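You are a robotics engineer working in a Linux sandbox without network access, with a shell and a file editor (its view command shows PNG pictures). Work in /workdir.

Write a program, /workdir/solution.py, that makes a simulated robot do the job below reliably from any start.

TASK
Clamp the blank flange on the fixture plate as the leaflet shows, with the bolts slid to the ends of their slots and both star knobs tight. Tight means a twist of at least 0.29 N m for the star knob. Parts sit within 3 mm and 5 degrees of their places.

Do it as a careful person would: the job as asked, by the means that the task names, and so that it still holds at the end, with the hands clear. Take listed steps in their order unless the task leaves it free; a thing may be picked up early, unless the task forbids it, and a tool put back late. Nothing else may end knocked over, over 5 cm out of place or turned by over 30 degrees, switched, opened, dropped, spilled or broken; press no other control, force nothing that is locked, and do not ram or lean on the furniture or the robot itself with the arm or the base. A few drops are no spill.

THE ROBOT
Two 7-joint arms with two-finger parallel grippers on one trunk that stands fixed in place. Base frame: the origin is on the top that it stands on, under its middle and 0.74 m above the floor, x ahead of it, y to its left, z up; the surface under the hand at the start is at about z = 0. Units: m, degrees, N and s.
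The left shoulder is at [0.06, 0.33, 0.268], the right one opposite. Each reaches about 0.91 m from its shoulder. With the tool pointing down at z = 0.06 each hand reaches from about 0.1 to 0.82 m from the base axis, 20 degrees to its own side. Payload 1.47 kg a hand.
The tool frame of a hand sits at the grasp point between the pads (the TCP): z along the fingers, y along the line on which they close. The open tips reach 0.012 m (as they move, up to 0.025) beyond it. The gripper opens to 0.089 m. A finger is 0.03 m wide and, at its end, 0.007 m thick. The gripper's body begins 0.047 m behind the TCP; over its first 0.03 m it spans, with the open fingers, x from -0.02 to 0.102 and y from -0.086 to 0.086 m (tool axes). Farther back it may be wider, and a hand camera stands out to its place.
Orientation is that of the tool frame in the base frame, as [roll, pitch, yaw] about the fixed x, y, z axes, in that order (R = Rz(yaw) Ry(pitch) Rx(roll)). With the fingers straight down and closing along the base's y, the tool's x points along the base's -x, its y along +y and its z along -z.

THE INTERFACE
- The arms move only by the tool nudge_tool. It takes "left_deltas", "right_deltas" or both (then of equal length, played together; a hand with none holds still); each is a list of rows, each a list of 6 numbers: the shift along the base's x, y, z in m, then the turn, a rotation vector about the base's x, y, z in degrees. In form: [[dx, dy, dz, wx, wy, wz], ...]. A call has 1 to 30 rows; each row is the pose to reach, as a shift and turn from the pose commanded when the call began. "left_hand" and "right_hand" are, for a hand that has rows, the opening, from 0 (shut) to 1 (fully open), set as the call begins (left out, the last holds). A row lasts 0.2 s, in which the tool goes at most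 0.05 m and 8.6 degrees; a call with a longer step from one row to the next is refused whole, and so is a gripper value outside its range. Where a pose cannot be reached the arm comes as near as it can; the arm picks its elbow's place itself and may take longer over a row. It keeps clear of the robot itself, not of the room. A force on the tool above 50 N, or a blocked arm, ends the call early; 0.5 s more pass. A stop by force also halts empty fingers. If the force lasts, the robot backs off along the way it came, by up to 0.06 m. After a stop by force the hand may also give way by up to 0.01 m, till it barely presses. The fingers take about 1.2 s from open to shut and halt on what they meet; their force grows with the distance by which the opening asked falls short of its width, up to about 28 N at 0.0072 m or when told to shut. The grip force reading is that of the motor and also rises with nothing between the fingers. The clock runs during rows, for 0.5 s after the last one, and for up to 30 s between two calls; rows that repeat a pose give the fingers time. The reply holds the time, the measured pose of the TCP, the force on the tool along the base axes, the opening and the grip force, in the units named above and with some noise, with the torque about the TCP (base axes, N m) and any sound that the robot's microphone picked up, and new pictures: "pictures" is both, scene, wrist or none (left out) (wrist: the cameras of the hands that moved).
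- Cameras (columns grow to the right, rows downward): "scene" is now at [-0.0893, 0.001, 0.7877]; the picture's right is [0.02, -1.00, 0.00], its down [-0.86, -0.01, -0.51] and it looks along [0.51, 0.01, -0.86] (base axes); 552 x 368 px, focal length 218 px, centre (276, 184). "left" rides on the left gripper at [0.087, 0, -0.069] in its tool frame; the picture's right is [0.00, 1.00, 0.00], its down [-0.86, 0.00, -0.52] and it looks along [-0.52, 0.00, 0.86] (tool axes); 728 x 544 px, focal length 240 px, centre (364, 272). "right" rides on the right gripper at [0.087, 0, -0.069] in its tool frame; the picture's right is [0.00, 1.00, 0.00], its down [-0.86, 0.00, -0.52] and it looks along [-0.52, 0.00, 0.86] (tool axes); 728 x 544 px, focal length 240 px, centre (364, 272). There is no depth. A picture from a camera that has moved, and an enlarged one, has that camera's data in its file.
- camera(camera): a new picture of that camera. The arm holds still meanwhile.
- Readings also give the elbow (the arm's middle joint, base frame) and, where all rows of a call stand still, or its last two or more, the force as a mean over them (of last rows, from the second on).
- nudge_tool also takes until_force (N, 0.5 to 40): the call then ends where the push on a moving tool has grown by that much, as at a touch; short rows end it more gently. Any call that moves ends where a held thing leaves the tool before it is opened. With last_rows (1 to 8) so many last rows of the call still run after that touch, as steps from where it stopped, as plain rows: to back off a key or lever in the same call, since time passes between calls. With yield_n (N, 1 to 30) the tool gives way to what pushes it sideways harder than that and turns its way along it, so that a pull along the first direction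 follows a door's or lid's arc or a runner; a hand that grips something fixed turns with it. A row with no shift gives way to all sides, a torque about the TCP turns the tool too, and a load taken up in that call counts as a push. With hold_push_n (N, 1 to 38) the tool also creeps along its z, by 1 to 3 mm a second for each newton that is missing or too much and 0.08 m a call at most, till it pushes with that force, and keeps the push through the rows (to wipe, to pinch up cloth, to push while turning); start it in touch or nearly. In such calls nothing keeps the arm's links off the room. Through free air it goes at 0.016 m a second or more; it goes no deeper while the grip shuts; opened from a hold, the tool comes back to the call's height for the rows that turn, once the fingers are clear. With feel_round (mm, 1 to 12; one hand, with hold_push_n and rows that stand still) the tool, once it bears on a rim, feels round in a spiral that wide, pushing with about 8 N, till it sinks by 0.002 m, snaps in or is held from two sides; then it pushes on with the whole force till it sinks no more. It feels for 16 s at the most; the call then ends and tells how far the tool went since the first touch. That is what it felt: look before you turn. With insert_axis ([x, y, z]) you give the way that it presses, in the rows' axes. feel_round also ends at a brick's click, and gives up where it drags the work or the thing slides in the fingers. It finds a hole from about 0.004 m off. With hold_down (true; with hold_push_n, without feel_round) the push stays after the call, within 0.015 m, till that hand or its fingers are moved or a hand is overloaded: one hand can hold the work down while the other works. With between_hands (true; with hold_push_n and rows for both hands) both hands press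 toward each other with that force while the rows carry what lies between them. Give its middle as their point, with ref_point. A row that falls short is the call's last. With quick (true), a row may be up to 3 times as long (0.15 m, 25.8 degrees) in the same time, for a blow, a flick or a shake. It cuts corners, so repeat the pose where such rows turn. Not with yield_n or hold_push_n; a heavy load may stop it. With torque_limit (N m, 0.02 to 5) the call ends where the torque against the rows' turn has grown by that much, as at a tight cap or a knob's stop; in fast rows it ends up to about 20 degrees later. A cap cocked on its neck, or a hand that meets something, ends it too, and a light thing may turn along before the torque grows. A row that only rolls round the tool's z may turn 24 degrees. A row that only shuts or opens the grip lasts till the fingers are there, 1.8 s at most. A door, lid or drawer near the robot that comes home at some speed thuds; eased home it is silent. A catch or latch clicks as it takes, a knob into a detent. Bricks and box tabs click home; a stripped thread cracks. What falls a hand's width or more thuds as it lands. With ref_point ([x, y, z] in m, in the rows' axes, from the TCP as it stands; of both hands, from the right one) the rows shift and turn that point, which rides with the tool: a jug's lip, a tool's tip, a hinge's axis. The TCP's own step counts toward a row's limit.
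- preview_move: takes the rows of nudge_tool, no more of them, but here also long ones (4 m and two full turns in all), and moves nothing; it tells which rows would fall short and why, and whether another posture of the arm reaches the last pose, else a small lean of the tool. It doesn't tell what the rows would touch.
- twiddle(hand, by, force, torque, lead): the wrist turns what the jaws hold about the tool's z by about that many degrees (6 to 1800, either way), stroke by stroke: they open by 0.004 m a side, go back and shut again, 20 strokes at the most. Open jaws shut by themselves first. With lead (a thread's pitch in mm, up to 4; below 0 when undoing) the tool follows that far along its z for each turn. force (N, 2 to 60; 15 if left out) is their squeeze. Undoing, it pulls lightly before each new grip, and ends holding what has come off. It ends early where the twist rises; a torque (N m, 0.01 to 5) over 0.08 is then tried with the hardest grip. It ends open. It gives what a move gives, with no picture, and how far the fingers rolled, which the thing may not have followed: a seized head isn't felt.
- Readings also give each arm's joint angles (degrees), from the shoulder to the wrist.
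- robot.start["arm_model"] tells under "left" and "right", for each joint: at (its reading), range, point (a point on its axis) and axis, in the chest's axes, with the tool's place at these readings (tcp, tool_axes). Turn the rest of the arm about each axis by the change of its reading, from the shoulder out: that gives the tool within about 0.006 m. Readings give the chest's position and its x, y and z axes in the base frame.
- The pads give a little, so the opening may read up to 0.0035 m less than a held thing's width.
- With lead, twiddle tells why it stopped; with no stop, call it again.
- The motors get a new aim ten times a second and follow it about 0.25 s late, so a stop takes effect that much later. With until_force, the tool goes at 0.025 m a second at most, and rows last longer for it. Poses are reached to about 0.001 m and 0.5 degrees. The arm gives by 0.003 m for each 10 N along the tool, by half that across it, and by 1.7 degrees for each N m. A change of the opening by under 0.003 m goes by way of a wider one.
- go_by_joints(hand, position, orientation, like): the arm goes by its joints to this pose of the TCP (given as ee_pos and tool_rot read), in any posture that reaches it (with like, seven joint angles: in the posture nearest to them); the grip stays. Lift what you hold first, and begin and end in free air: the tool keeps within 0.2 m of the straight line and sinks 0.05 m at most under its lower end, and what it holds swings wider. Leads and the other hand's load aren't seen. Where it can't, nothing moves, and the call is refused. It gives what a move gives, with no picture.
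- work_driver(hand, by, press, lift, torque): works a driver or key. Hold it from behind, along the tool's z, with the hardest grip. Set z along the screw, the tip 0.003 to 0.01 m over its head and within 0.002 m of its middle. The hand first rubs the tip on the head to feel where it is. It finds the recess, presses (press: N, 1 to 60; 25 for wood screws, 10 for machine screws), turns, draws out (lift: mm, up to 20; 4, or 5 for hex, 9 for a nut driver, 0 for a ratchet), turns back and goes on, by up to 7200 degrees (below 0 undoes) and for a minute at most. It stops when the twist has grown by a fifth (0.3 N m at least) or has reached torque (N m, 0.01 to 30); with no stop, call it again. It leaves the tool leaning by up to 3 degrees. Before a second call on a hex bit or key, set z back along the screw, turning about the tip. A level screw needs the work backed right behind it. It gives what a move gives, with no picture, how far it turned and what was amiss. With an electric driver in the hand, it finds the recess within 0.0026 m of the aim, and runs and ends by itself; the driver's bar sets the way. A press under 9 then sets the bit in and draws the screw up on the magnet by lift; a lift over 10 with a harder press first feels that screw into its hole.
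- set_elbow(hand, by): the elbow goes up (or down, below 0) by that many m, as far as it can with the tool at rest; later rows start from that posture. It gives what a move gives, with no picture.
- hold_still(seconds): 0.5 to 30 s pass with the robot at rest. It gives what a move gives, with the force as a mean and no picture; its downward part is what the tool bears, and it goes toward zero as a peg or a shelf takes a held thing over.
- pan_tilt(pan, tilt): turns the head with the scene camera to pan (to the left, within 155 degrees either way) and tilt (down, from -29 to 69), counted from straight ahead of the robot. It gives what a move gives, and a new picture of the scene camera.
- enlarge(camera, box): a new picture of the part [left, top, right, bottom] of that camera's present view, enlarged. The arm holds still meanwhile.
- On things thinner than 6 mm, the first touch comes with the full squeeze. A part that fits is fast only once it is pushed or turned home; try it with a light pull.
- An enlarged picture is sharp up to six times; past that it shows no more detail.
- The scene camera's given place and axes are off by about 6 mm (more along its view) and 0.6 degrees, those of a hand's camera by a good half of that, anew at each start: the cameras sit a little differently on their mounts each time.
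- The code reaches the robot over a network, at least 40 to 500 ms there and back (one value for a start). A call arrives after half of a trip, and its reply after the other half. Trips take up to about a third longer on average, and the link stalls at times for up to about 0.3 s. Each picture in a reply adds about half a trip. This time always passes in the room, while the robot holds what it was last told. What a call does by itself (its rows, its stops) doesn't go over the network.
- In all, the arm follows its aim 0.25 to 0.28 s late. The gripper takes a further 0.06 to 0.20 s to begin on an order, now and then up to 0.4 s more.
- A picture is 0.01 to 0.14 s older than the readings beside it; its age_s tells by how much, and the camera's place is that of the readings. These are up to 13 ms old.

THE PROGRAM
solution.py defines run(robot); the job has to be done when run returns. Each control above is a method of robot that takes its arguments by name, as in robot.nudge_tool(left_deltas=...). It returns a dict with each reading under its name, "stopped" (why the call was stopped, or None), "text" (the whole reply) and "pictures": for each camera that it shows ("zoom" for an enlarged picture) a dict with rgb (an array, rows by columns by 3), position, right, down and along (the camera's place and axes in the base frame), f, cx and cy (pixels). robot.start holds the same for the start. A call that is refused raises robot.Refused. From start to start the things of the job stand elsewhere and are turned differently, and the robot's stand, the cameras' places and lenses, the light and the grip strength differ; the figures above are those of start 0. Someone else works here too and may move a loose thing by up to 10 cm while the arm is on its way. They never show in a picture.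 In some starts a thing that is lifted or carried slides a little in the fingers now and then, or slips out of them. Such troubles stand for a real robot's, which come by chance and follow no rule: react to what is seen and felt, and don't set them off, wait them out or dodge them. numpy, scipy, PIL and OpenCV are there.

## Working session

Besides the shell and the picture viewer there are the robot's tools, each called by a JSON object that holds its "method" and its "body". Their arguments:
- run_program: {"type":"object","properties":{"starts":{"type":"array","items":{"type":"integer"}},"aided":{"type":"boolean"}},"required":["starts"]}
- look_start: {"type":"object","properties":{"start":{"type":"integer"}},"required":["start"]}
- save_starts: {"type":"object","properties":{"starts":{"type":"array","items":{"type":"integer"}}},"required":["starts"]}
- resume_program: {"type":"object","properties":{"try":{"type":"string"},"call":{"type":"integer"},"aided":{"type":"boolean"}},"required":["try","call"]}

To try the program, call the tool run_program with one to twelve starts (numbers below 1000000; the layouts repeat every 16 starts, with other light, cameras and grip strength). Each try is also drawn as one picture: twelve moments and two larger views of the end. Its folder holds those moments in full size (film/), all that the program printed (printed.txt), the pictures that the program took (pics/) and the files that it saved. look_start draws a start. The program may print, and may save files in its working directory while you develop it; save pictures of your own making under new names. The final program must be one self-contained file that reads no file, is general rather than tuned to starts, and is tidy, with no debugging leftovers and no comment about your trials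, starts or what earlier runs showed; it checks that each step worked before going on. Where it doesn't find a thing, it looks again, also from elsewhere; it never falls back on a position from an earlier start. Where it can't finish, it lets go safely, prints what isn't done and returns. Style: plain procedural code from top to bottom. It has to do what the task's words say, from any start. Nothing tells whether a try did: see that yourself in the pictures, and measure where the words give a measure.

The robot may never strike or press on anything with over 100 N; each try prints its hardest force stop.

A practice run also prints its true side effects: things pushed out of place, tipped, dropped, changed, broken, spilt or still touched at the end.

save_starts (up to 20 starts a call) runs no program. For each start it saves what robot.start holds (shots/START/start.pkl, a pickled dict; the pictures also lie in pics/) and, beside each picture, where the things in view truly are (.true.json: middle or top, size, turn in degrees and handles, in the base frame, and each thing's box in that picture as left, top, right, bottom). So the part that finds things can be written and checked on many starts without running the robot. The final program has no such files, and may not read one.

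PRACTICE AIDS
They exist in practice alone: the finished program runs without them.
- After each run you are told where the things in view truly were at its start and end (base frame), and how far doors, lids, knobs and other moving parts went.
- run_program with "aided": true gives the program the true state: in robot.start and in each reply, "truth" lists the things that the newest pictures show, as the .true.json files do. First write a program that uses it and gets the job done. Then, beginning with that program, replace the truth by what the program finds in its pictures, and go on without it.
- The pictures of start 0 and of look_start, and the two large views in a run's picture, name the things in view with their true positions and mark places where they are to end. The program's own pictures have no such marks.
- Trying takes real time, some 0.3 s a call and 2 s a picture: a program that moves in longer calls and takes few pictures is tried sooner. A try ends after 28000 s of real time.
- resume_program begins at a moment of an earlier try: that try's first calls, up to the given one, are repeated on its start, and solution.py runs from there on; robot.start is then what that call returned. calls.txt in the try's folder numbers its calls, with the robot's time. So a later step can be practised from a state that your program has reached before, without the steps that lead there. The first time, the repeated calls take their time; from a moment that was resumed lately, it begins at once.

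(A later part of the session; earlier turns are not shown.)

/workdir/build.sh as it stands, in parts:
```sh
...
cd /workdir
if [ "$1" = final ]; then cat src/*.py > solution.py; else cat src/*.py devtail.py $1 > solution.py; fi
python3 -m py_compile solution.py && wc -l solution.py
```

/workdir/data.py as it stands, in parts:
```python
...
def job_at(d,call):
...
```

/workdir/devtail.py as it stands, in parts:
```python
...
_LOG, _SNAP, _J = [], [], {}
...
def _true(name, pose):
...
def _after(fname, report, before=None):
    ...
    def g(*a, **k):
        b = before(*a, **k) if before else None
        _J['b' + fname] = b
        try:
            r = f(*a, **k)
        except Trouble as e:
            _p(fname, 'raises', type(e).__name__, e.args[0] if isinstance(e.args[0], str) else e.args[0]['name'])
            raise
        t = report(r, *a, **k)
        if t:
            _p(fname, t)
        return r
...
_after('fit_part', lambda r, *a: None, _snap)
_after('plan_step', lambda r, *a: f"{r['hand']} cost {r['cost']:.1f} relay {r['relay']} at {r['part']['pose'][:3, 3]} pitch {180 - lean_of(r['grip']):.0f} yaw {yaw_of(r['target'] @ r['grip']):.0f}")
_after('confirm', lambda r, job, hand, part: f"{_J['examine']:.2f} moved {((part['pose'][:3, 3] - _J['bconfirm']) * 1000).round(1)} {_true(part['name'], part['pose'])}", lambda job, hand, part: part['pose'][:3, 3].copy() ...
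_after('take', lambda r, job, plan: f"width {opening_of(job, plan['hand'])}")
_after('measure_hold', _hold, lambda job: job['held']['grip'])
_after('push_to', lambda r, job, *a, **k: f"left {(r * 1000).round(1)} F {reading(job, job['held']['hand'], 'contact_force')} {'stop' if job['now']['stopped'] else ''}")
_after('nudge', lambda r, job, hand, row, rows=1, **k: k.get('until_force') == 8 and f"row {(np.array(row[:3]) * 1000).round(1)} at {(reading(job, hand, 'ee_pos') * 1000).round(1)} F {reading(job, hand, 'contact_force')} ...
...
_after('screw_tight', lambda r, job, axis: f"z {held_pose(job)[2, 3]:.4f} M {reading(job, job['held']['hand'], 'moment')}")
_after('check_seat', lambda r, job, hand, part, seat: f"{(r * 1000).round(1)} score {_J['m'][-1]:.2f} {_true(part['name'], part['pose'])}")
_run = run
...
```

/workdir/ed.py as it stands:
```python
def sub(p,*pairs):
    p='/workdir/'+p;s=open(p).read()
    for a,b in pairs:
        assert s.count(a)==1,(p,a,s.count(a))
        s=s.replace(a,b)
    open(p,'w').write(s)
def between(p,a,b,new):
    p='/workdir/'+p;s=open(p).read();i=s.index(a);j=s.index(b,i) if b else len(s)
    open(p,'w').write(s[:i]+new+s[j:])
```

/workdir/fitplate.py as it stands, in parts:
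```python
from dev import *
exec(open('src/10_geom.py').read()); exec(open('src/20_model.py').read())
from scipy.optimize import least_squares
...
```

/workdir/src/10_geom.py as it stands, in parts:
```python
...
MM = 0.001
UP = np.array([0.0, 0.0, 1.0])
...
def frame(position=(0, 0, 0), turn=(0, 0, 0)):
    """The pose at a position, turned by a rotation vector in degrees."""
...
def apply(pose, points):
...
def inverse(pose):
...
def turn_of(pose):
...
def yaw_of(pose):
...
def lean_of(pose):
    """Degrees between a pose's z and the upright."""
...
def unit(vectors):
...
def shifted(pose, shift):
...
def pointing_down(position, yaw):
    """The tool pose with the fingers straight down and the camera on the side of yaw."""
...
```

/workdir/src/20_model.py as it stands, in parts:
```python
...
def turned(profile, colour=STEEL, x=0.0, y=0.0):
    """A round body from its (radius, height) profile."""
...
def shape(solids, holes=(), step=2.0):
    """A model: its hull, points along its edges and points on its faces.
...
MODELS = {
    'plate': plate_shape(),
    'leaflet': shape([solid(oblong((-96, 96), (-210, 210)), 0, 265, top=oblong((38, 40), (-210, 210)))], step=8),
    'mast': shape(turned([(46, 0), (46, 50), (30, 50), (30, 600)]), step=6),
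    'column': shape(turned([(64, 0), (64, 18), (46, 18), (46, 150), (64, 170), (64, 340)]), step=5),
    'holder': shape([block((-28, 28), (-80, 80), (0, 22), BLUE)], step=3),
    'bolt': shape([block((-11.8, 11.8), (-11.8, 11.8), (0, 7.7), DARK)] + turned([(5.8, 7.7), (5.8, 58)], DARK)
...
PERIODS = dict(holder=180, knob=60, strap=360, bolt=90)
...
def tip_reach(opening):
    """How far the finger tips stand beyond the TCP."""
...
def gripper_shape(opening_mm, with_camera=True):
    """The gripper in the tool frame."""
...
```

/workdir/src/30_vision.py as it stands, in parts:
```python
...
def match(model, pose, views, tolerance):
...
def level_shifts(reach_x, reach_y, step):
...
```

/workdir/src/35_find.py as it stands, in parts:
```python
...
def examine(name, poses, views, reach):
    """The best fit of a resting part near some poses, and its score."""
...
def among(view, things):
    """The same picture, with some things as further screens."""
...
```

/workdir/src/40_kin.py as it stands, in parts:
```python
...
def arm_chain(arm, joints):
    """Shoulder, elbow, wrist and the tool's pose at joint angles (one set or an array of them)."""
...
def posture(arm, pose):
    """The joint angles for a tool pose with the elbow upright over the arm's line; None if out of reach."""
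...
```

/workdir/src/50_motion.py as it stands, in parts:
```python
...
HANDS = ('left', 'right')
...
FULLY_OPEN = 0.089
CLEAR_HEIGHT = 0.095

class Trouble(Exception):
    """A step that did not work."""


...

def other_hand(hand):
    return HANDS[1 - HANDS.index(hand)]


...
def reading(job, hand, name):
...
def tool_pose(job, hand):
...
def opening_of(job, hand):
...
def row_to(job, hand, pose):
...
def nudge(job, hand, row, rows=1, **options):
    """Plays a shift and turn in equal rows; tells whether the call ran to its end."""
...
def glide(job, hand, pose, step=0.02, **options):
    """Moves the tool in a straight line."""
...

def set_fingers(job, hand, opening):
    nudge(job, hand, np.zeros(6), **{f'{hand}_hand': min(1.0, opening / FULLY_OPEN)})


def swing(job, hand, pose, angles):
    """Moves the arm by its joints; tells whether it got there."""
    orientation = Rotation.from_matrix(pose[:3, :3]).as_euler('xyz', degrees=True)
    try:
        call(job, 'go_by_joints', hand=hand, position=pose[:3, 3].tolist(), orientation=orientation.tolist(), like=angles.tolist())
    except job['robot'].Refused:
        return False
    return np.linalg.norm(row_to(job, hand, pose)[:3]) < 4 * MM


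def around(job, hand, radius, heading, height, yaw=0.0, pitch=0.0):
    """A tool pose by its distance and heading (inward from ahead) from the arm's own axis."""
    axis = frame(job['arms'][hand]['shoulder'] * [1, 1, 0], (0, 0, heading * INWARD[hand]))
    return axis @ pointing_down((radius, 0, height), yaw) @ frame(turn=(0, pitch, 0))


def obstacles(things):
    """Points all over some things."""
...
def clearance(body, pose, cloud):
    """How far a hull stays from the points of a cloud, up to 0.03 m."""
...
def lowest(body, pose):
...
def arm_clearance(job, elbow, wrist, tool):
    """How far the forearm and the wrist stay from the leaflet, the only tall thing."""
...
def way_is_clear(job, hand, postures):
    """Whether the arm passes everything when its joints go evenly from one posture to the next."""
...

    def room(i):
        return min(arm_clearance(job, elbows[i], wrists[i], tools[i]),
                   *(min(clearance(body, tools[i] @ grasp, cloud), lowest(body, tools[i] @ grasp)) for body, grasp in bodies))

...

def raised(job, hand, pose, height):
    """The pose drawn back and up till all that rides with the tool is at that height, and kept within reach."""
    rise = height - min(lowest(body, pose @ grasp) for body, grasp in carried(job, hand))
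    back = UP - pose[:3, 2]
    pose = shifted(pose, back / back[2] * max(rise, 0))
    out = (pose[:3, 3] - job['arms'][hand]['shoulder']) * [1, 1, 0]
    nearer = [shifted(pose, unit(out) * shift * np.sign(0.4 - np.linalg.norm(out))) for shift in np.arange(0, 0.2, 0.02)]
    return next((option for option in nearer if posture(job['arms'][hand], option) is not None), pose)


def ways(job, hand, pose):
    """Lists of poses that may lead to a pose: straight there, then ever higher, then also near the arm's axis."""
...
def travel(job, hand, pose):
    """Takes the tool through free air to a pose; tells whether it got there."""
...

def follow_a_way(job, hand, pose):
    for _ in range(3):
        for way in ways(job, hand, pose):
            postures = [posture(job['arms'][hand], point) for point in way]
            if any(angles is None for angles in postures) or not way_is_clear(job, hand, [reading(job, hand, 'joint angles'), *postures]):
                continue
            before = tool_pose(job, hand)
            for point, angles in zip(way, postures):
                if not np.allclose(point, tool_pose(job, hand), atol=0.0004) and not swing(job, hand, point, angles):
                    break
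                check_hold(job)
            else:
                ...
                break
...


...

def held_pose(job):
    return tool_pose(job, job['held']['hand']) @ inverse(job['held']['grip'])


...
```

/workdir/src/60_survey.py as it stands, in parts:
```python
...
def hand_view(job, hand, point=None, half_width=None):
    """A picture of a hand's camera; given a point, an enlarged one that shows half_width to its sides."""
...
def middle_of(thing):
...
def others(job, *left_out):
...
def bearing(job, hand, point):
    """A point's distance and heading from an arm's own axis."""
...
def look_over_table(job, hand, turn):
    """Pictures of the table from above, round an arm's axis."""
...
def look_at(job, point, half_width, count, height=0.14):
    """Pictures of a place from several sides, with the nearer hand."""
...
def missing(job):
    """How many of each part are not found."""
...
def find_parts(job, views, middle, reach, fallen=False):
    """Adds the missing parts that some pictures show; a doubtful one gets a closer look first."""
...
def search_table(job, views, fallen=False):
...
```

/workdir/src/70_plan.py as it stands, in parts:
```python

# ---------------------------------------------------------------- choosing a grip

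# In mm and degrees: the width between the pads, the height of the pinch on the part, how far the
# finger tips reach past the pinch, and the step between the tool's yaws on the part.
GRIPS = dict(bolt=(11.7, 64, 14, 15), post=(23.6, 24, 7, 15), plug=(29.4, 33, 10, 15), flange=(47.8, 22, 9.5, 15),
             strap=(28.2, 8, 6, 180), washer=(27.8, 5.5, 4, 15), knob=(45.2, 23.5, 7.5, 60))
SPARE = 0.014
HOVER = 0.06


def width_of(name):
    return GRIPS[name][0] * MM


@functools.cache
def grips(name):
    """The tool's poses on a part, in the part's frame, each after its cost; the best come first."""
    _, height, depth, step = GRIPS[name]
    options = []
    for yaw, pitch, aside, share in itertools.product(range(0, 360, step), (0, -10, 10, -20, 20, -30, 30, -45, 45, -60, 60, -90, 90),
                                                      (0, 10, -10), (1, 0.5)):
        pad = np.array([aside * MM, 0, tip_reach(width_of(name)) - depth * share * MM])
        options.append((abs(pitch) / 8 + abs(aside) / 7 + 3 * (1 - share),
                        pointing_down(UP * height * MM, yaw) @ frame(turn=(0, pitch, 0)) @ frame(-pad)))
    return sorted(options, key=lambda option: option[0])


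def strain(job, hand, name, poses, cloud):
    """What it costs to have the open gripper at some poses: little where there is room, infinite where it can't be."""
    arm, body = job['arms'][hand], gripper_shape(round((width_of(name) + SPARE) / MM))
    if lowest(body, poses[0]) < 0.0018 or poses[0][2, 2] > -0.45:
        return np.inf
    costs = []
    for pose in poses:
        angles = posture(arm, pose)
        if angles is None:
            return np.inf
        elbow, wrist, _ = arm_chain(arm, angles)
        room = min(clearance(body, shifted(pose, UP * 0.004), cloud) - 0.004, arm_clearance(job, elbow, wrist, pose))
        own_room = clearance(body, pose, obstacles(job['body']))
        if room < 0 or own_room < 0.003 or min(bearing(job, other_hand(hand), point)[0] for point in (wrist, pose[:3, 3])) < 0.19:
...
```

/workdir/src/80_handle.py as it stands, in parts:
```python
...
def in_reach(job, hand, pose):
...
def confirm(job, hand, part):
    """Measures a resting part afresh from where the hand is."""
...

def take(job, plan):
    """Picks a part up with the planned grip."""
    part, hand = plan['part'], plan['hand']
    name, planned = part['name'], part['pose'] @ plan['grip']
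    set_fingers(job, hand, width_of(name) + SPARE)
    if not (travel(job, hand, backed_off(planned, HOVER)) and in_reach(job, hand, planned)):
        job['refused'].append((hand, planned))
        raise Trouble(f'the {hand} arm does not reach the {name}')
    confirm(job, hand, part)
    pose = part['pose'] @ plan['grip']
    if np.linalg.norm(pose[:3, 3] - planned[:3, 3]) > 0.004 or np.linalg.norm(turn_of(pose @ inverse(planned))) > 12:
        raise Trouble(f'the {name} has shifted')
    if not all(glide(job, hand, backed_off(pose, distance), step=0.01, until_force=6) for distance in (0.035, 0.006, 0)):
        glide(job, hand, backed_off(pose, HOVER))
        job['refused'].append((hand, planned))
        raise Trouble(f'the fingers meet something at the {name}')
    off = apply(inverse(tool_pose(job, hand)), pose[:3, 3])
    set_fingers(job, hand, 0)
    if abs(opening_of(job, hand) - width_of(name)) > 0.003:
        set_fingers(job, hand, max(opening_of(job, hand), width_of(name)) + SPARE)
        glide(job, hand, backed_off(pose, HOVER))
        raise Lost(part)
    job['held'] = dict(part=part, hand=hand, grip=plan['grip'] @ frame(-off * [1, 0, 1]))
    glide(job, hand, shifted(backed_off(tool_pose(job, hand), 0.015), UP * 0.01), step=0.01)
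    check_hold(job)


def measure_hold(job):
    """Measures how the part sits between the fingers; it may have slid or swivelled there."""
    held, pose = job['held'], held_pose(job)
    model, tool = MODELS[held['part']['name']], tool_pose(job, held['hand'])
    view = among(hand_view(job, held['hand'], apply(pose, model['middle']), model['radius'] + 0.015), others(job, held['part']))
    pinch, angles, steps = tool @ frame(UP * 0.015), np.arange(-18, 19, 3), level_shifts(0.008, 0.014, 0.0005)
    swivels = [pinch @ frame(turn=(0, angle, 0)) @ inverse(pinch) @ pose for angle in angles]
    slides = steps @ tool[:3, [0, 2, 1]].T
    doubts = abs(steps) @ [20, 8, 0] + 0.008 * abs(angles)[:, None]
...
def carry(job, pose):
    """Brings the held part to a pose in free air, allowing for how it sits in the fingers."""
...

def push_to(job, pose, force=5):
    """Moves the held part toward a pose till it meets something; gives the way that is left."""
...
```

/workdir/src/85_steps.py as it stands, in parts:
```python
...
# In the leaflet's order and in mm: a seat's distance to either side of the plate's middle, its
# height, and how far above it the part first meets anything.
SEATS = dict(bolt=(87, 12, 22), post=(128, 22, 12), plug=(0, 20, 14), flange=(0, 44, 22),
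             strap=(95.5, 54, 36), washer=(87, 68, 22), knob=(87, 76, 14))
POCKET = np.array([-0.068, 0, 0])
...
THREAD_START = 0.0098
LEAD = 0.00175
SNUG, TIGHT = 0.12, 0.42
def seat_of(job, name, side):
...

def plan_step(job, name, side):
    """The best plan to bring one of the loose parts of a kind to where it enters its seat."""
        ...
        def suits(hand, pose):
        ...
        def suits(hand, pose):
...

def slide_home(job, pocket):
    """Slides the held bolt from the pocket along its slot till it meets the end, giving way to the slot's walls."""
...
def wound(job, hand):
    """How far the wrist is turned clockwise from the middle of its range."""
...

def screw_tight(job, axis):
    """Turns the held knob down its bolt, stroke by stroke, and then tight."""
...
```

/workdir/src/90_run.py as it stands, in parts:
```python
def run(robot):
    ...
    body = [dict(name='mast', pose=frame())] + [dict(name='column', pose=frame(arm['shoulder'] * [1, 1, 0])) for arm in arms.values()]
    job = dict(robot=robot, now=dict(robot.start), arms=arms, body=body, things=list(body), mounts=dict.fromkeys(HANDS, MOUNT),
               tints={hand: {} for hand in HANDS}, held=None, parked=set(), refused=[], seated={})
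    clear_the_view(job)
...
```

```bash
cd /workdir && python3 - <<'E'
from ed import *
sub('src/20_model.py',("    'holder': shape(","    'keep_off': shape(turned([(65, 0), (73, 17), (80, 27), (84, 40), (84, 340)]), step=4),\n    'holder': shape("))
between('src/50_motion.py','class Trouble','def other_hand','''class Stuck(Exception):
    """The job can't go on."""


class Trouble(Stuck):
    """A step that did not work, and may be tried again."""


class Lost(Trouble):
    """A part is no longer where it was thought to be."""

    def __init__(self, part):
        super().__init__(f'the {part["name"]} is not where it was')
        self.part = part


''')
between('src/50_motion.py','def set_fingers','def swing','''def set_fingers(job, hand, opening):
    for _ in range(3):
        if nudge(job, hand, np.zeros(6), **{f'{hand}_hand': min(1.0, opening / FULLY_OPEN)}):
            return


''')
between('src/50_motion.py','    def room(i):','def raised','''    def room(i, rise=0.0):
        poses = [(body, shifted(tools[i], UP * rise) @ grasp) for body, grasp in bodies]
        return min(arm_clearance(job, elbows[i], wrists[i], tools[i]),
                   *(min(clearance(body, pose, cloud), lowest(body, pose)) for body, pose in poses))

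    end_rooms = np.array([min(room(i), max(0.005, min(room(i, rise) for rise in (0.02, 0.04, 0.06)))) for i in (0, -1)])
    for i, tool in enumerate(tools):
        aside = np.linalg.norm(tools[[0, -1], :2, 3] - tool[:2, 3], axis=1)
        low = min(lowest(body, tool @ grasp) for body, grasp in bodies) < CLEAR_HEIGHT - 0.01
        if (low and aside.min() > 0.05) or room(i) < min(0.018, *(end_rooms - 0.002 + 0.15 * aside)):
            return False
    return True


''')
between('src/50_motion.py','def follow_a_way','def held_pose','''def clear_ways(job, hand, pose):
    """The ways to a pose that pass everything, each as its poses with their joint angles."""
    for way in ways(job, hand, pose):
        postures = [posture(job['arms'][hand], point) for point in way]
        if all(angles is not None for angles in postures) and way_is_clear(job, hand, [reading(job, hand, 'joint angles'), *postures]):
            yield zip(way, postures)


def follow_a_way(job, hand, pose):
    options = clear_ways(job, hand, pose)
    for _ in range(6):
        before, way = tool_pose(job, hand), next(options, None)
        if way is None:
            return False
        if all(swing(job, hand, point, angles) for point, angles in way):
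            return True
        if not np.allclose(before, tool_pose(job, hand), atol=0.002):
            options = clear_ways(job, hand, pose)
    return False


def check_hold(job):
    """Notices when the held part has left the fingers."""
    held = job['held']
    if held is None:
        return
    if 'left the tool' in str(job['now'].get('stopped')) or opening_of(job, held['hand']) < width_of(held['part']['name']) - 0.005:
        held['part']['pose'], job['held'] = held_pose(job), None
        raise Lost(held['part'])


''')
between('src/50_motion.py','def swing','def around','''def swing(job, hand, pose, angles):
    """Moves the arm by its joints; tells whether it got there."""
    if np.allclose(pose, tool_pose(job, hand), atol=0.0004):
        return True
    orientation = Rotation.from_matrix(pose[:3, :3]).as_euler('xyz', degrees=True)
    try:
        call(job, 'go_by_joints', hand=hand, position=pose[:3, 3].tolist(), orientation=orientation.tolist(), like=angles.tolist())
    except job['robot'].Refused:
        return False
    check_hold(job)
    return np.linalg.norm(row_to(job, hand, pose)[:3]) < 4 * MM


''')
open('src/70_plan.py','w').write('''

# ---------------------------------------------------------------- choosing a grip

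# In mm and degrees: the width between the pads, the height of the pinch on the part, how far the
# finger tips reach past the pinch, and the step between the tool's yaws on the part.
GRIPS = dict(bolt=(11.7, 64, 14, 15), post=(23.6, 24, 7, 15), plug=(29.4, 33, 10, 15), flange=(47.8, 22, 9.5, 15),
             strap=(28.2, 8, 6, 180), washer=(27.8, 5.5, 4, 15), knob=(45.2, 23.5, 7.5, 60))
SPARE = 0.014
HOVER = 0.06


def width_of(name):
    return GRIPS[name][0] * MM


@functools.cache
def grips(name):
    """The tool's poses on a part, in the part's frame, each after its cost; the best come first."""
    _, height, depth, step = GRIPS[name]
    options = []
    for yaw, pitch, aside, share in itertools.product(range(0, 360, step), (0, -10, 10, -20, 20, -30, 30, -45, 45, -60, 60, -90, 90),
                                                      (0, 10, -10), (1, 0.5)):
        pad = np.array([aside * MM, 0, tip_reach(width_of(name)) - depth * share * MM])
        options.append((abs(pitch) / 8 + abs(aside) / 7 + 3 * (1 - share),
                        pointing_down(UP * height * MM, yaw) @ frame(turn=(0, pitch, 0)) @ frame(-pad)))
    return sorted(options, key=lambda option: option[0])


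def strain(job, hand, opening, poses, cloud):
    """What it costs to have the gripper at some poses: little where there is room, infinite where it can't be."""
    arm, body = job['arms'][hand], gripper_shape(round(opening / MM))
    if lowest(body, poses[0]) < 0.0018 or poses[0][2, 2] > -0.45:
        return np.inf
    costs = []
    for pose in poses:
        angles = posture(arm, pose)
        if angles is None:
            return np.inf
        elbow, wrist, _ = arm_chain(arm, angles)
        room = min(clearance(body, shifted(pose, UP * 0.004), cloud) - 0.004, arm_clearance(job, elbow, wrist, pose))
        own_room = clearance(gripper_shape(round(opening / MM), with_camera=False), pose, job['keep_off'])
        apart = min(bearing(job, other_hand(hand), point)[0] for point in (wrist, pose[:3, 3]))
        if room < 0 or own_room < -0.003 or apart < 0.18:
            return np.inf
        limit = np.minimum(angles - arm['limits'][:, 0], arm['limits'][:, 1] - angles)[:6].min()
        costs.append(np.interp(room, [0, 0.004], [2, 0]) + np.interp(own_room, [-0.003, 0.002, 0.02], [10, 2, 0])
                     + np.interp(apart, [0.18, 0.27], [10, 0]) + np.interp(limit, [3, 12], [2, 0])
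                     + np.interp(np.linalg.norm(wrist - arm['shoulder']), [0.5, 0.62], [0, 1.5]) + abs(angles[6]) / 300)
    return max(costs)


def backed_off(pose, distance):
    return pose @ frame(-UP * distance)


def pick_strain(job, hand, name, pose, cloud):
    """The cost of coming to a grip, and the opening for it: wide open, the fingers pass on both sides of an arm's base."""
    way, opening = [backed_off(pose, HOVER * share) for share in (0, 0.25, 0.5, 1)], width_of(name) + SPARE
    cost, narrow = strain(job, hand, opening, way, cloud), gripper_shape(round(opening / MM))
    if cost > 4 and bearing(job, hand, pose[:3, 3])[0] < 0.13 and min(lowest(narrow, pose), clearance(narrow, pose, cloud)) > 0.0018:
        return min((cost, opening), (2 + strain(job, hand, FULLY_OPEN, way, cloud), FULLY_OPEN))
    return cost, opening


def place_strain(job, hand, name, pose, entry, cloud):
    return strain(job, hand, width_of(name) + SPARE, [shifted(pose, UP * rise) for rise in (0, entry + 0.03)], cloud)


def was_refused(job, hand, pose):
    return any(hand == other and np.linalg.norm(pose[:3, 3] - refused[:3, 3]) < 0.02 and np.linalg.norm(turn_of(pose @ inverse(refused))) < 18
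               for other, refused in job['refused'])


def choose_grip(job, part, targets, entry, suits=None):
    """The hand, grip and target with which a part is best taken from where it is to one of some targets."""
    name, best = part['name'], dict(cost=np.inf)
    here, there = obstacles(job['things']), obstacles(others(job, part))
    for (cost, grip), hand in itertools.product(grips(name), HANDS):
        pose = part['pose'] @ grip
        if cost >= best['cost']:
            break
        if abs(pose[2, 1]) > 0.15 or was_refused(job, hand, pose):
            continue
        pick_cost, opening = pick_strain(job, hand, name, pose, here)
        cost += pick_cost + 0.5 * (hand in job['parked'])
        for target in targets:
            if cost < best['cost'] and (suits is None or suits(hand, target @ grip)) and not was_refused(job, hand, target @ grip):
                total = cost + place_strain(job, hand, name, target @ grip, entry, there)
                if total < best['cost']:
                    best = dict(cost=total, part=part, hand=hand, grip=grip, opening=opening, target=target, entry=entry)
    return best


def cheapest(plans):
    return min(plans, key=lambda plan: plan['cost'], default=dict(cost=np.inf))


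def alike(name, pose):
    """The poses in which a part looks the same as in the given one."""
    return [pose @ frame(turn=UP * yaw) for yaw in range(0, 360, PERIODS.get(name, 30))]
''')
between('src/80_handle.py','def take','def measure_hold','''def take(job, plan):
    """Shuts the fingers on a part with the planned grip."""
    part, hand = plan['part'], plan['hand']
    name, planned = part['name'], part['pose'] @ plan['grip']
    set_fingers(job, hand, plan['opening'])
    if not (travel(job, hand, backed_off(planned, HOVER)) and in_reach(job, hand, planned)):
        job['refused'].append((hand, planned))
        raise Trouble(f'the {hand} arm does not reach the {name}')
    confirm(job, hand, part)
    pose = part['pose'] @ plan['grip']
    if np.linalg.norm(pose[:3, 3] - planned[:3, 3]) > 0.004 or np.linalg.norm(turn_of(pose @ inverse(planned))) > 12:
        raise Trouble(f'the {name} has shifted')
    if not all(glide(job, hand, backed_off(pose, distance), step, until_force=6) for distance, step in ((0.035, 0.01), (0.006, 0.005), (0, 0.003))):
        glide(job, hand, backed_off(pose, HOVER))
        job['refused'].append((hand, planned))
        raise Trouble(f'the fingers meet something at the {name}')
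    off = apply(inverse(tool_pose(job, hand)), pose[:3, 3])
    set_fingers(job, hand, 0)
    if abs(opening_of(job, hand) - width_of(name)) > 0.003:
        set_fingers(job, hand, max(opening_of(job, hand) + SPARE, plan['opening']))
        glide(job, hand, backed_off(pose, HOVER))
        raise Lost(part)
    job['held'] = dict(part=part, hand=hand, grip=plan['grip'] @ frame(-off * [1, 0, 1]))


def lift(job):
    """Lifts the held part off its support, and away from the arm's base if it is near that."""
    hand = job['held']['hand']
    tool = tool_pose(job, hand)
    outward = unit((tool[:3, 3] - job['arms'][hand]['shoulder']) * [1, 1, 0]) * max(0.0, 0.115 - bearing(job, hand, tool[:3, 3])[0])
    glide(job, hand, shifted(backed_off(tool, 0.015), UP * 0.01 + outward), step=0.01)
    check_hold(job)


''')
between('src/80_handle.py','def push_to',None,'''def push_to(job, pose, force=4):
    """Moves the held part slowly toward a pose till it meets something; gives its height over that pose."""
    glide(job, job['held']['hand'], pose @ job['held']['grip'], step=0.0012, until_force=force)
    check_hold(job)
    return (held_pose(job) - pose)[2, 3]


def lower(job, target, entry):
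    """Lowers the held part into its target.

    If it is held up it is rubbed round the rim; a bolt would swivel at that, and is tried to both sides instead."""
    hand, name = job['held']['hand'], job['held']['part']['name']
    across = job['plate']['pose'][:3, 1] * MM

    def home():
        return (held_pose(job) - target)[2, 3] < min(0.0035, entry / 2)

    for _ in range(3):
        carry(job, shifted(target, UP * (entry + 0.008)))
        for aside in (0, 0, 0.8, -0.8, 1.6, -1.6) if name == 'bolt' else (0,):
            above = shifted(target, UP * (entry + 0.0025) + across * aside)
            for _ in range(2):
                glide(job, hand, above @ job['held']['grip'], step=0.004)
            push_to(job, shifted(held_pose(job), UP * -(entry + 0.006)), force=3.5)
            if home():
                return
        for _ in range(0 if name == 'bolt' else 2):
            nudge(job, hand, np.zeros(6), 3, hold_push_n=7, feel_round=4, insert_axis=[0, 0, -1])
            check_hold(job)
            if home():
                return
        glide(job, hand, shifted(tool_pose(job, hand), UP * (target[2, 3] + entry + 0.008 - held_pose(job)[2, 3])), step=0.005)
    raise Trouble(f'the {name} does not go into its place')


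def let_go(job):
    """Opens the fingers and draws the hand up from the part."""
    part, hand = job['held']['part'], job['held']['hand']
    part['pose'], job['held'] = held_pose(job), None
    set_fingers(job, hand, width_of(part['name']) + SPARE)
    glide(job, hand, shifted(backed_off(tool_pose(job, hand), 0.02), UP * 0.03), step=0.012)


def set_down(job, target):
    """Sets the held part down on the table."""
    part = job['held']['part']
    carry(job, shifted(target, UP * 0.012))
    push_to(job, shifted(target, UP * -0.005), force=3)
    let_go(job)
    part['pose'] = target


def table_places(job, part):
    """Upright poses for a part on open places that the hands reach straight from above, the nearest first."""
    spots = apply(job['plate']['pose'], level_shifts(0.24, 0.52, 0.04))
    spots = spots[[0.27 < min(bearing(job, hand, spot)[0] for hand in HANDS) < 0.5 and spot[0] > 0.12 for spot in spots]]
    rooms = np.linalg.norm(obstacles(others(job, part))[::3, None, :2] - spots[:, :2], axis=2).min(0)
    spots = spots[rooms > min(MODELS[part['name']]['radius'] + 0.05, np.sort(rooms)[-4])]
    ways_there = np.linalg.norm(spots - middle_of(part), axis=1) + np.linalg.norm(spots - job['plate']['pose'][:3, 3], axis=1)
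    return [pose for spot in spots[np.argsort(ways_there)][:6:2] for pose in alike(part['name'], frame(spot))]


def plan_relay(job, part):
    """A plan to set a part upright on an open place, from where it can be taken better."""
    plan = choose_grip(job, part, table_places(job, part), 0)
    return dict(plan, cost=plan['cost'] + 6, relay=True)


def put_away(job):
    """Sets the held part down on an open place, or else where it came from."""
    held = job['held']
    part, cloud = held['part'], obstacles(others(job, held['part']))
    places = sorted(table_places(job, part), key=lambda place: place_strain(job, held['hand'], part['name'], place @ held['grip'], 0, cloud))
    for place in places[:3] + [part['pose']]:
        try:
            return set_down(job, place)
        except Trouble:
            if job['held'] is None:
                return
    raise Stuck(f'there is no place to set the {part["name"]} down')


def find_again(job, part):
    """Looks for a lost part, first near its last place and then everywhere."""
    job['things'] = others(job, part)
    place = middle_of(part) * [1, 1, 0]
    views = look_at(job, place, 0.2, 3, height=0.18)
    for fallen in (False, True):
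        if missing(job)[part['name']]:
            find_parts(job, views, place, (0.2, 0.2), fallen)
    look_everywhere(job, part['name'], views)


def look_everywhere(job, name, views):
    for turn in (0, 20):
        if missing(job)[name]:
            views = views + [view for hand in HANDS for view in look_over_table(job, hand, turn)]
        for fallen in (False, True):
            if missing(job)[name]:
                search_table(job, views, fallen)
''')
between('src/85_steps.py','def plan_step','def slide_home','''def mouth_of(job, name, side):
    """Where a part comes to rest when it is lowered: a bolt before its slot, a knob on top of its thread."""
    mouth = seat_of(job, name, side)
    if name in ('washer', 'knob'):
        mouth[:2, 3] += 0.75 * (job['seated']['bolt', side]['pose'] - mouth)[:2, 3]
    return shifted(mouth, dict(bolt=job['plate']['pose'][:3, :3] @ POCKET, knob=UP * THREAD_START).get(name, 0 * UP))


def suits_step(job, name, hand, pose):
    """Whether a tool pose will do for what follows the lowering: pushing a bolt squarely, turning a knob."""
    if name == 'bolt':
        return abs(pose[:3, 1] @ job['plate']['pose'][:3, 0]) > 0.95
    if name == 'knob':
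        angles = posture(job['arms'][hand], pose)
        return lean_of(pose) > 179 and angles is not None and angles[6] * job['arms'][hand]['signs'][6] < 20
    return True


def loose_parts(job, names):
    return [thing for thing in others(job, *job['seated'].values()) if thing['name'] in names]


def plan_step(job, name, side):
    """The best plan to bring a loose part of a kind to its seat, or else to a better place, or to clear the way to it."""
    parts, targets = loose_parts(job, [name]), alike(name, mouth_of(job, name, side))
    plan = cheapest(choose_grip(job, part, targets, SEATS[name][2] * MM, functools.partial(suits_step, job, name)) for part in parts)
    if plan['cost'] > 9:
        plan = cheapest([plan, *(plan_relay(job, part) for part in parts if not part.get('relayed'))])
    if plan['cost'] == np.inf:
        near = [other for other in loose_parts(job, SEATS) if any(np.linalg.norm(middle_of(other) - middle_of(part)) < 0.14 for part in parts)]
        plan = cheapest(plan_relay(job, other) for other in near)
    if plan['cost'] == np.inf:
        raise Stuck(f'there is no way to grip the {name}')
    return plan


''')
sub('src/85_steps.py',("knob=(87, 76, 14))","knob=(87, 76, 4.2))"),("its\n# height, and how far above it the part first meets anything.","its\n# height, and how far the part is lowered after it first meets anything."))
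between('src/85_steps.py','def screw_tight',None,'''def screw_tight(job, seat):
    """Turns the held knob down its bolt, stroke by stroke, and then tight."""
    hand, snug = job['held']['hand'], False
    last_height = seat[2, 3] + grips('knob')[0][1][2, 3]
    height = last_height + THREAD_START
    for _ in range(16):
        if not snug:
            turn, before = 125 - wound(job, hand), wound(job, hand)
            snug = not nudge(job, hand, [0, 0, -LEAD * turn / 360, 0, 0, -turn], int(np.ceil(turn / 20)), torque_limit=SNUG)
            height = max(height - LEAD * (wound(job, hand) - before) / 360, last_height)
            check_hold(job)
        twists = [0, 0]
        while snug and wound(job, hand) < 150:
            nudge(job, hand, [0, 0, 0, 0, 0, -5])
            twists.append(abs(reading(job, hand, 'moment')[2]))
            if min(twists[-2:]) > TIGHT - 0.03 and np.mean(twists[-2:]) > TIGHT:
                return
            snug = len(twists) < 8 or np.mean(twists[-3:]) > SNUG / 2
        held, job['held'] = job['held'], None
        set_fingers(job, hand, 0.062)
        turn = (wound(job, hand) + 130) // 60 * 60
        nudge(job, hand, [0, 0, 0, 0, 0, turn], int(np.ceil(turn / 22)))
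        glide(job, hand, pointing_down((*seat[:2, 3], height), yaw_of(tool_pose(job, hand))))
        set_fingers(job, hand, 0)
        job['held'] = dict(held, grip=grips('knob')[0][1])
        check_hold(job)
    raise Trouble('the knob does not get tight')


def measure_on_plate(job, part, views):
    """Measures an upright part on the plate afresh, by its edges alone; tells whether it shows there."""
    views = [dict(among(view, others(job, part)), table=None) for view in views]
    pose, _ = examine(part['name'], [part['pose']], views, 0.008)
    shows = bool(views) and match(MODELS[part['name']], pose, views, 0.0008) > 0.33
    if shows:
        part['pose'] = pose
    return shows


def check_seat(job, hand, part, side):
    """Makes sure that a part that was let go sits in its seat, and sees whether it has dragged the bolt."""
    name, seat = part['name'], seat_of(job, part['name'], side)
    part['pose'] = frame((*part['pose'][:2, 3], seat[2, 3]), UP * yaw_of(part['pose']))
    middle, half_width = middle_of(part), MODELS[name]['radius'] + 0.025
    views = [hand_view(job, hand, middle, half_width)]
    if not measure_on_plate(job, part, views):
        views = look_at(job, middle, half_width, 2, middle[2] + 0.09)
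        if not measure_on_plate(job, part, views):
            raise Lost(part)
    if name in ('strap', 'washer'):
        measure_on_plate(job, job['seated']['bolt', side], views)
    if name == 'bolt' and np.linalg.norm((part['pose'] - seat)[:3, 3]) > 0.002:
        raise Trouble('the bolt is not at the end of its slot')


def try_step(job, name, side):
    """One attempt at a step; gives the part if it is then in its seat."""
    if not loose_parts(job, [name]):
        look_everywhere(job, name, [])
    if not loose_parts(job, [name]):
        raise Stuck(f'no {name} is to be found')
    plan = plan_step(job, name, side)
    take(job, plan)
    lift(job)
    if plan.get('relay'):
        set_down(job, plan['target'])
        plan['part']['relayed'] = True
        return None
    try:
        lower(job, plan['target'], plan['entry'])
    except Trouble:
        if job['held'] is not None:
            job['refused'].append((plan['hand'], plan['target'] @ plan['grip']))
        raise
    if name == 'bolt':
        slide_home(job, plan['target'])
    if name == 'knob':
        screw_tight(job, seat_of(job, name, side))
    let_go(job)
    check_seat(job, plan['hand'], plan['part'], side)
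    return plan['part']


def fit_part(job, name, side):
    """Does one step of the leaflet on one side."""
    for _ in range(12):
        try:
            part = try_step(job, name, side)
            if part is not None:
                job['seated'][name, side] = part
                return
        except Lost as lost:
            print(f'{lost}; looking for it')
            find_again(job, lost.part)
        except Trouble as trouble:
            print(f'{trouble}; trying again')
            if job['held'] is not None:
                put_away(job)
    raise Stuck(f'the {name} does not come into its place')
''')
sub('src/90_run.py',("arms=arms, body=body, things=list(body),","arms=arms, things=body,"),("parked=set(), refused=[], seated={})","parked=set(), refused=[], seated={},\n               keep_off=obstacles([dict(column, name='keep_off') for column in body[1:]]))"))
sub('devtail.py',("e.args[0] if isinstance(e.args[0], str) else e.args[0]['name']","e"),("except Trouble as e","except Stuck as e"),("relay {r['relay']}","relay {r.get('relay')} open {r['opening']:.3f}"),
("f\"left {(r * 1000).round(1)} F","f\"left {((a[0] - held_pose(job))[:3, 3] * 1000).round(1)} F"),
("lambda r, job, hand, part, seat: f\"{(r * 1000).round(1)} score {_J['m'][-1]:.2f} {_true(part['name'], part['pose'])}\")","lambda r, job, hand, part, side: f\"{((part['pose'] - seat_of(job, part['name'], side))[:3, 3] * 1000).round(1)}\")\n_after('measure_on_plate', lambda r, job, part, views: f\"{part['name']} {r} score {_J['m'][-1]:.2f} {_true(part['name'], part['pose'])}\")"),
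("_after('take',","_after('check_hold', lambda r, job: None)\n_after('find_again', lambda r, job, part: f\"last {part['pose'][:3, 3]}\")\n_after('take',"))
E
grep -n "body'" src/*.py; ./build.sh
cat > t28.py <<'E'
from data import *
def fix(job):
    job['keep_off']=obstacles([dict(t,name='keep_off') for t in job['things'] if t['name']=='column'])
    return job
for d,call in [('runs/019_start259',243),('runs/019_start260',135),('runs/019_start257',244),('runs/019_start257',188),('runs/019_start261',91),('runs/019_start270',47)]:
    job,a=job_at(d,call);fix(job);t=time.process_time();p=plan_step(job,*a);T=p['part']['pose']@p['grip']
    print(d,a,p['hand'],round(p['cost'],1),p.get('relay'),p['opening'],'r %.3f'%bearing(job,p['hand'],T[:3,3])[0],T[:3,0].round(2),T[:3,2].round(2),round(time.process_time()-t,1))
job,a=job_at('runs/019_start261',91);fix(job);plan=plan_step(job,*a);j2,_=job_at('runs/019_start261',101);job['now']=j2['now']
hand=plan['hand'];job['held']=dict(part=plan['part'],hand=hand,grip=plan['grip'])
pose=shifted(plan['target'],UP*(plan['entry']+0.008))@plan['grip']
print([[p[:3,3].round(3) for p,_ in w] for w in itertools.islice(clear_ways(job,hand,pose),2)])
E
OMP_NUM_THREADS=1 python3 t28.py
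```

```text
1591 solution.py
runs/019_start259 ('washer', -1) right 13.5 None 0.089 r 0.097 [ 0.87 -0.   -0.5 ] [-0.5   0.   -0.87] 28.7
runs/019_start260 ('post', -1) left 12.0 None 0.089 r 0.095 [ 0.42  0.75 -0.5 ] [-0.25 -0.44 -0.87] 41.1
runs/019_start257 ('knob', 1) right 3.7 None 0.0592 r 0.229 [ 0.67 -0.74 -0.  ] [-0.  0. -1.] 5.3
runs/019_start257 ('strap', -1) left 7.6 None 0.0422 r 0.316 [ 0.24 -0.83 -0.5 ] [-0.14  0.48 -0.87] 0.3
runs/019_start261 ('post', 1) left 0.9 None 0.0376 r 0.301 [ 0.97  0.25 -0.  ] [-0.  0. -1.] 2.0
runs/019_start270 ('bolt', 1) right 0.5 None 0.0257 r 0.356 [ 0.98 -0.18  0.  ] [ 0. -0. -1.] 21.9
[[array([0.328, 0.468, 0.137]), array([0.34 , 0.198, 0.137]), array([0.34 , 0.198, 0.084])], [array([0.328, 0.468, 0.167]), array([0.34 , 0.198, 0.167]), array([0.34 , 0.198, 0.084])]]
```

```bash
cd /workdir && ls && wc -l src/*.py && cat build.sh && cat devtail.py
```

```text
__pycache__
a.txt
b.txt
base.py
build.sh
cal0.npy
cal0pic.npy
cal0tool.npy
cal16.pkl
core.py
data.py
dev.py
devrun.py
devtail.py
ed.py
exp.py
exp1.py
fit2.py
fit3.py
fitplate.py
kin0.py
lay.py
mech.py
mont.py
old
p.out
pics
runs
shots
solution.py
src
start0
stats.py
t.txt
t1.py
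t10.py
t11.py
t12.py
t2.py
t20.py
t21.py
t22.py
t23.py
t24.py
t25.py
t26.py
t27.py
t28.py
t3.py
t4.py
t5.py
t6.py
t7.py
t8.py
t9.py
   63 src/10_geom.py
  186 src/20_model.py
  206 src/30_vision.py
  120 src/35_find.py
   56 src/40_kin.py
  217 src/50_motion.py
  148 src/60_survey.py
  101 src/70_plan.py
  182 src/80_handle.py
  176 src/85_steps.py
   16 src/90_run.py
 1471 total
#!/bin/sh
cd /workdir
if [ "$1" = final ]; then cat src/*.py > solution.py; else cat src/*.py devtail.py $1 > solution.py; fi
python3 -m py_compile solution.py && wc -l solution.py


# ---- development logging
import pickle, time, traceback
np.set_printoptions(precision=4, suppress=True, linewidth=200)
_LOG, _SNAP, _J = [], [], {}
_NAMES = {'centring plug': 'plug', 'blank flange': 'flange', 'heel post': 'post', 'slot bolt': 'bolt', 'clamp strap': 'strap', 'thick washer': 'washer', 'star knob': 'knob', 'pin holder': 'holder'}
_OUT = open('debug.txt', 'w')


def _p(*a):
    print(f'[{_J.get("n", 0)}]', *a, file=_OUT, flush=True)


class _Spy:
    def __init__(self, robot):
        self.r, self.start, self.Refused = robot, robot.start, robot.Refused
        _LOG.append(('start', {}, self.slim(robot.start)))

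    def slim(self, reply):
        out = dict(reply)
        out['pictures'] = {k: {a: b for a, b in p.items() if a != 'rgb'} for k, p in (reply.get('pictures') or {}).items()}
        return out

    def __getattr__(self, name):
        def go(**kw):
            _J['n'] = _J.get('n', 0) + 1
            try:
                reply = getattr(self.r, name)(**kw)
            except self.Refused as e:
                _LOG.append((name, kw, {'refused': str(e)}))
                _p('   REFUSED', name, kw.get('hand'), np.round(kw.get('position', 0), 3), np.round(kw.get('like', 0)), str(e)[:140])
                raise
            _LOG.append((name, kw, self.slim(reply)))
            reply = dict(reply)
            if reply.get('pictures'):
                _J['truth'] = reply.get('truth')
            reply.pop('truth', None)
            if name == 'preview_move' and 'fall short' in reply['text']:
                _p('   preview', reply['text'][:400])
            if reply.get('stopped') and not ('until_force' in kw and 'as was asked' in reply['stopped']) or 'feel_round' in kw:
                _p('   stop', name, {k: v for k, v in kw.items() if 'deltas' not in k and k not in ('like', 'orientation', 'position')}, reply['stopped'], [l[:200] for l in reply['text'].split('\n') if 'felt' in l or 'sound' in l or 'heard' in l])
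            return reply
        return go


def _true(name, pose):
    T = [t for t in _J.get('truth') or [] if _NAMES.get(t['name']) == name]
    if not T:
        return ''
    m = apply(pose, MODELS[name]['middle'])
    t = min(T, key=lambda t: np.linalg.norm(t['centre'] - m))
    return f"err {((m - t['centre']) * 1000).round(1)} yaw {wrap(yaw_of(pose) - t['yaw'] - 180 * (name == 'strap'), PERIODS.get(name, 1)):.1f} tilt {lean_of(pose):.1f}/{t['tilt']}"


def _after(fname, report, before=None):
    f = globals()[fname]

    def g(*a, **k):
        b = before(*a, **k) if before else None
        _J['b' + fname] = b
        try:
            r = f(*a, **k)
        except Stuck as e:
            _p(fname, 'raises', type(e).__name__, e)
            raise
        t = report(r, *a, **k)
        if t:
            _p(fname, t)
        return r
    globals()[fname] = g


def _snap(job, *a):
    _J['job'] = job
    _SNAP.append((_J.get('n', 0), a, pickle.dumps({k: v for k, v in job.items() if k not in ('robot', 'now')})))
    _p('=====', *a, 't', job['now']['time'])


def _last_examine(r, name, poses, views, reach):
    _J['examine'] = r[1]


def _hold(r, job):
    h = job['held']
    d = inverse(h['grip'])[:3, 3] - inverse(_J['bmeasure_hold'])[:3, 3]
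    return f"change {(d * 1000).round(1)} {turn_of(inverse(h['grip']) @ _J['bmeasure_hold']).round(1)} {_true(h['part']['name'], held_pose(job))}"


_after('examine', _last_examine)
_after('match', lambda r, *a: _J.setdefault('m', []).append(r))
_after('calibrate', lambda r, *a: f'{r[0][:2, 3]} {yaw_of(r[0]):.2f} score {r[2]:.2f}')
_after('detect', lambda r, *a: ' '.join(f"{p['name']}({p['pose'][0, 3]:.3f},{p['pose'][1, 3]:.3f},{lean_of(p['pose']):.0f}) {p['score']:.2f}" for p in r) or 'nothing')
_after('fit_part', lambda r, *a: None, _snap)
_after('plan_step', lambda r, *a: f"{r['hand']} cost {r['cost']:.1f} relay {r.get('relay')} open {r['opening']:.3f} at {r['part']['pose'][:3, 3]} pitch {180 - lean_of(r['grip']):.0f} yaw {yaw_of(r['target'] @ r['grip']):.0f}")
_after('confirm', lambda r, job, hand, part: f"{_J['examine']:.2f} moved {((part['pose'][:3, 3] - _J['bconfirm']) * 1000).round(1)} {_true(part['name'], part['pose'])}", lambda job, hand, part: part['pose'][:3, 3].copy())
_after('check_hold', lambda r, job: None)
_after('find_again', lambda r, job, part: f"last {part['pose'][:3, 3]}")
_after('take', lambda r, job, plan: f"width {opening_of(job, plan['hand'])}")
_after('measure_hold', _hold, lambda job: job['held']['grip'])
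_after('push_to', lambda r, job, *a, **k: f"left {((a[0] - held_pose(job))[:3, 3] * 1000).round(1)} F {reading(job, job['held']['hand'], 'contact_force')} {'stop' if job['now']['stopped'] else ''}")
_after('nudge', lambda r, job, hand, row, rows=1, **k: k.get('until_force') == 8 and f"row {(np.array(row[:3]) * 1000).round(1)} at {(reading(job, hand, 'ee_pos') * 1000).round(1)} F {reading(job, hand, 'contact_force')} free {r}")
_after('lower', lambda r, job, target, entry: f"off {((held_pose(job) - target)[:3, 3] * 1000).round(1)}")
_after('screw_tight', lambda r, job, axis: f"z {held_pose(job)[2, 3]:.4f} M {reading(job, job['held']['hand'], 'moment')}")
_after('check_seat', lambda r, job, hand, part, side: f"{((part['pose'] - seat_of(job, part['name'], side))[:3, 3] * 1000).round(1)}")
_after('measure_on_plate', lambda r, job, part, views: f"{part['name']} {r} score {_J['m'][-1]:.2f} {_true(part['name'], part['pose'])}")
_run = run


def run(robot):
    t = time.process_time()
    try:
        _run(_Spy(robot))
    except Exception:
        print(traceback.format_exc())
    import resource
    print('cpu', round(time.process_time() - t), 'MB', resource.getrusage(resource.RUSAGE_SELF).ru_maxrss // 1024)
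    pickle.dump(_LOG, open('log.pkl', 'wb'))
    pickle.dump(_SNAP, open('snap.pkl', 'wb'))
    _OUT.close()
```

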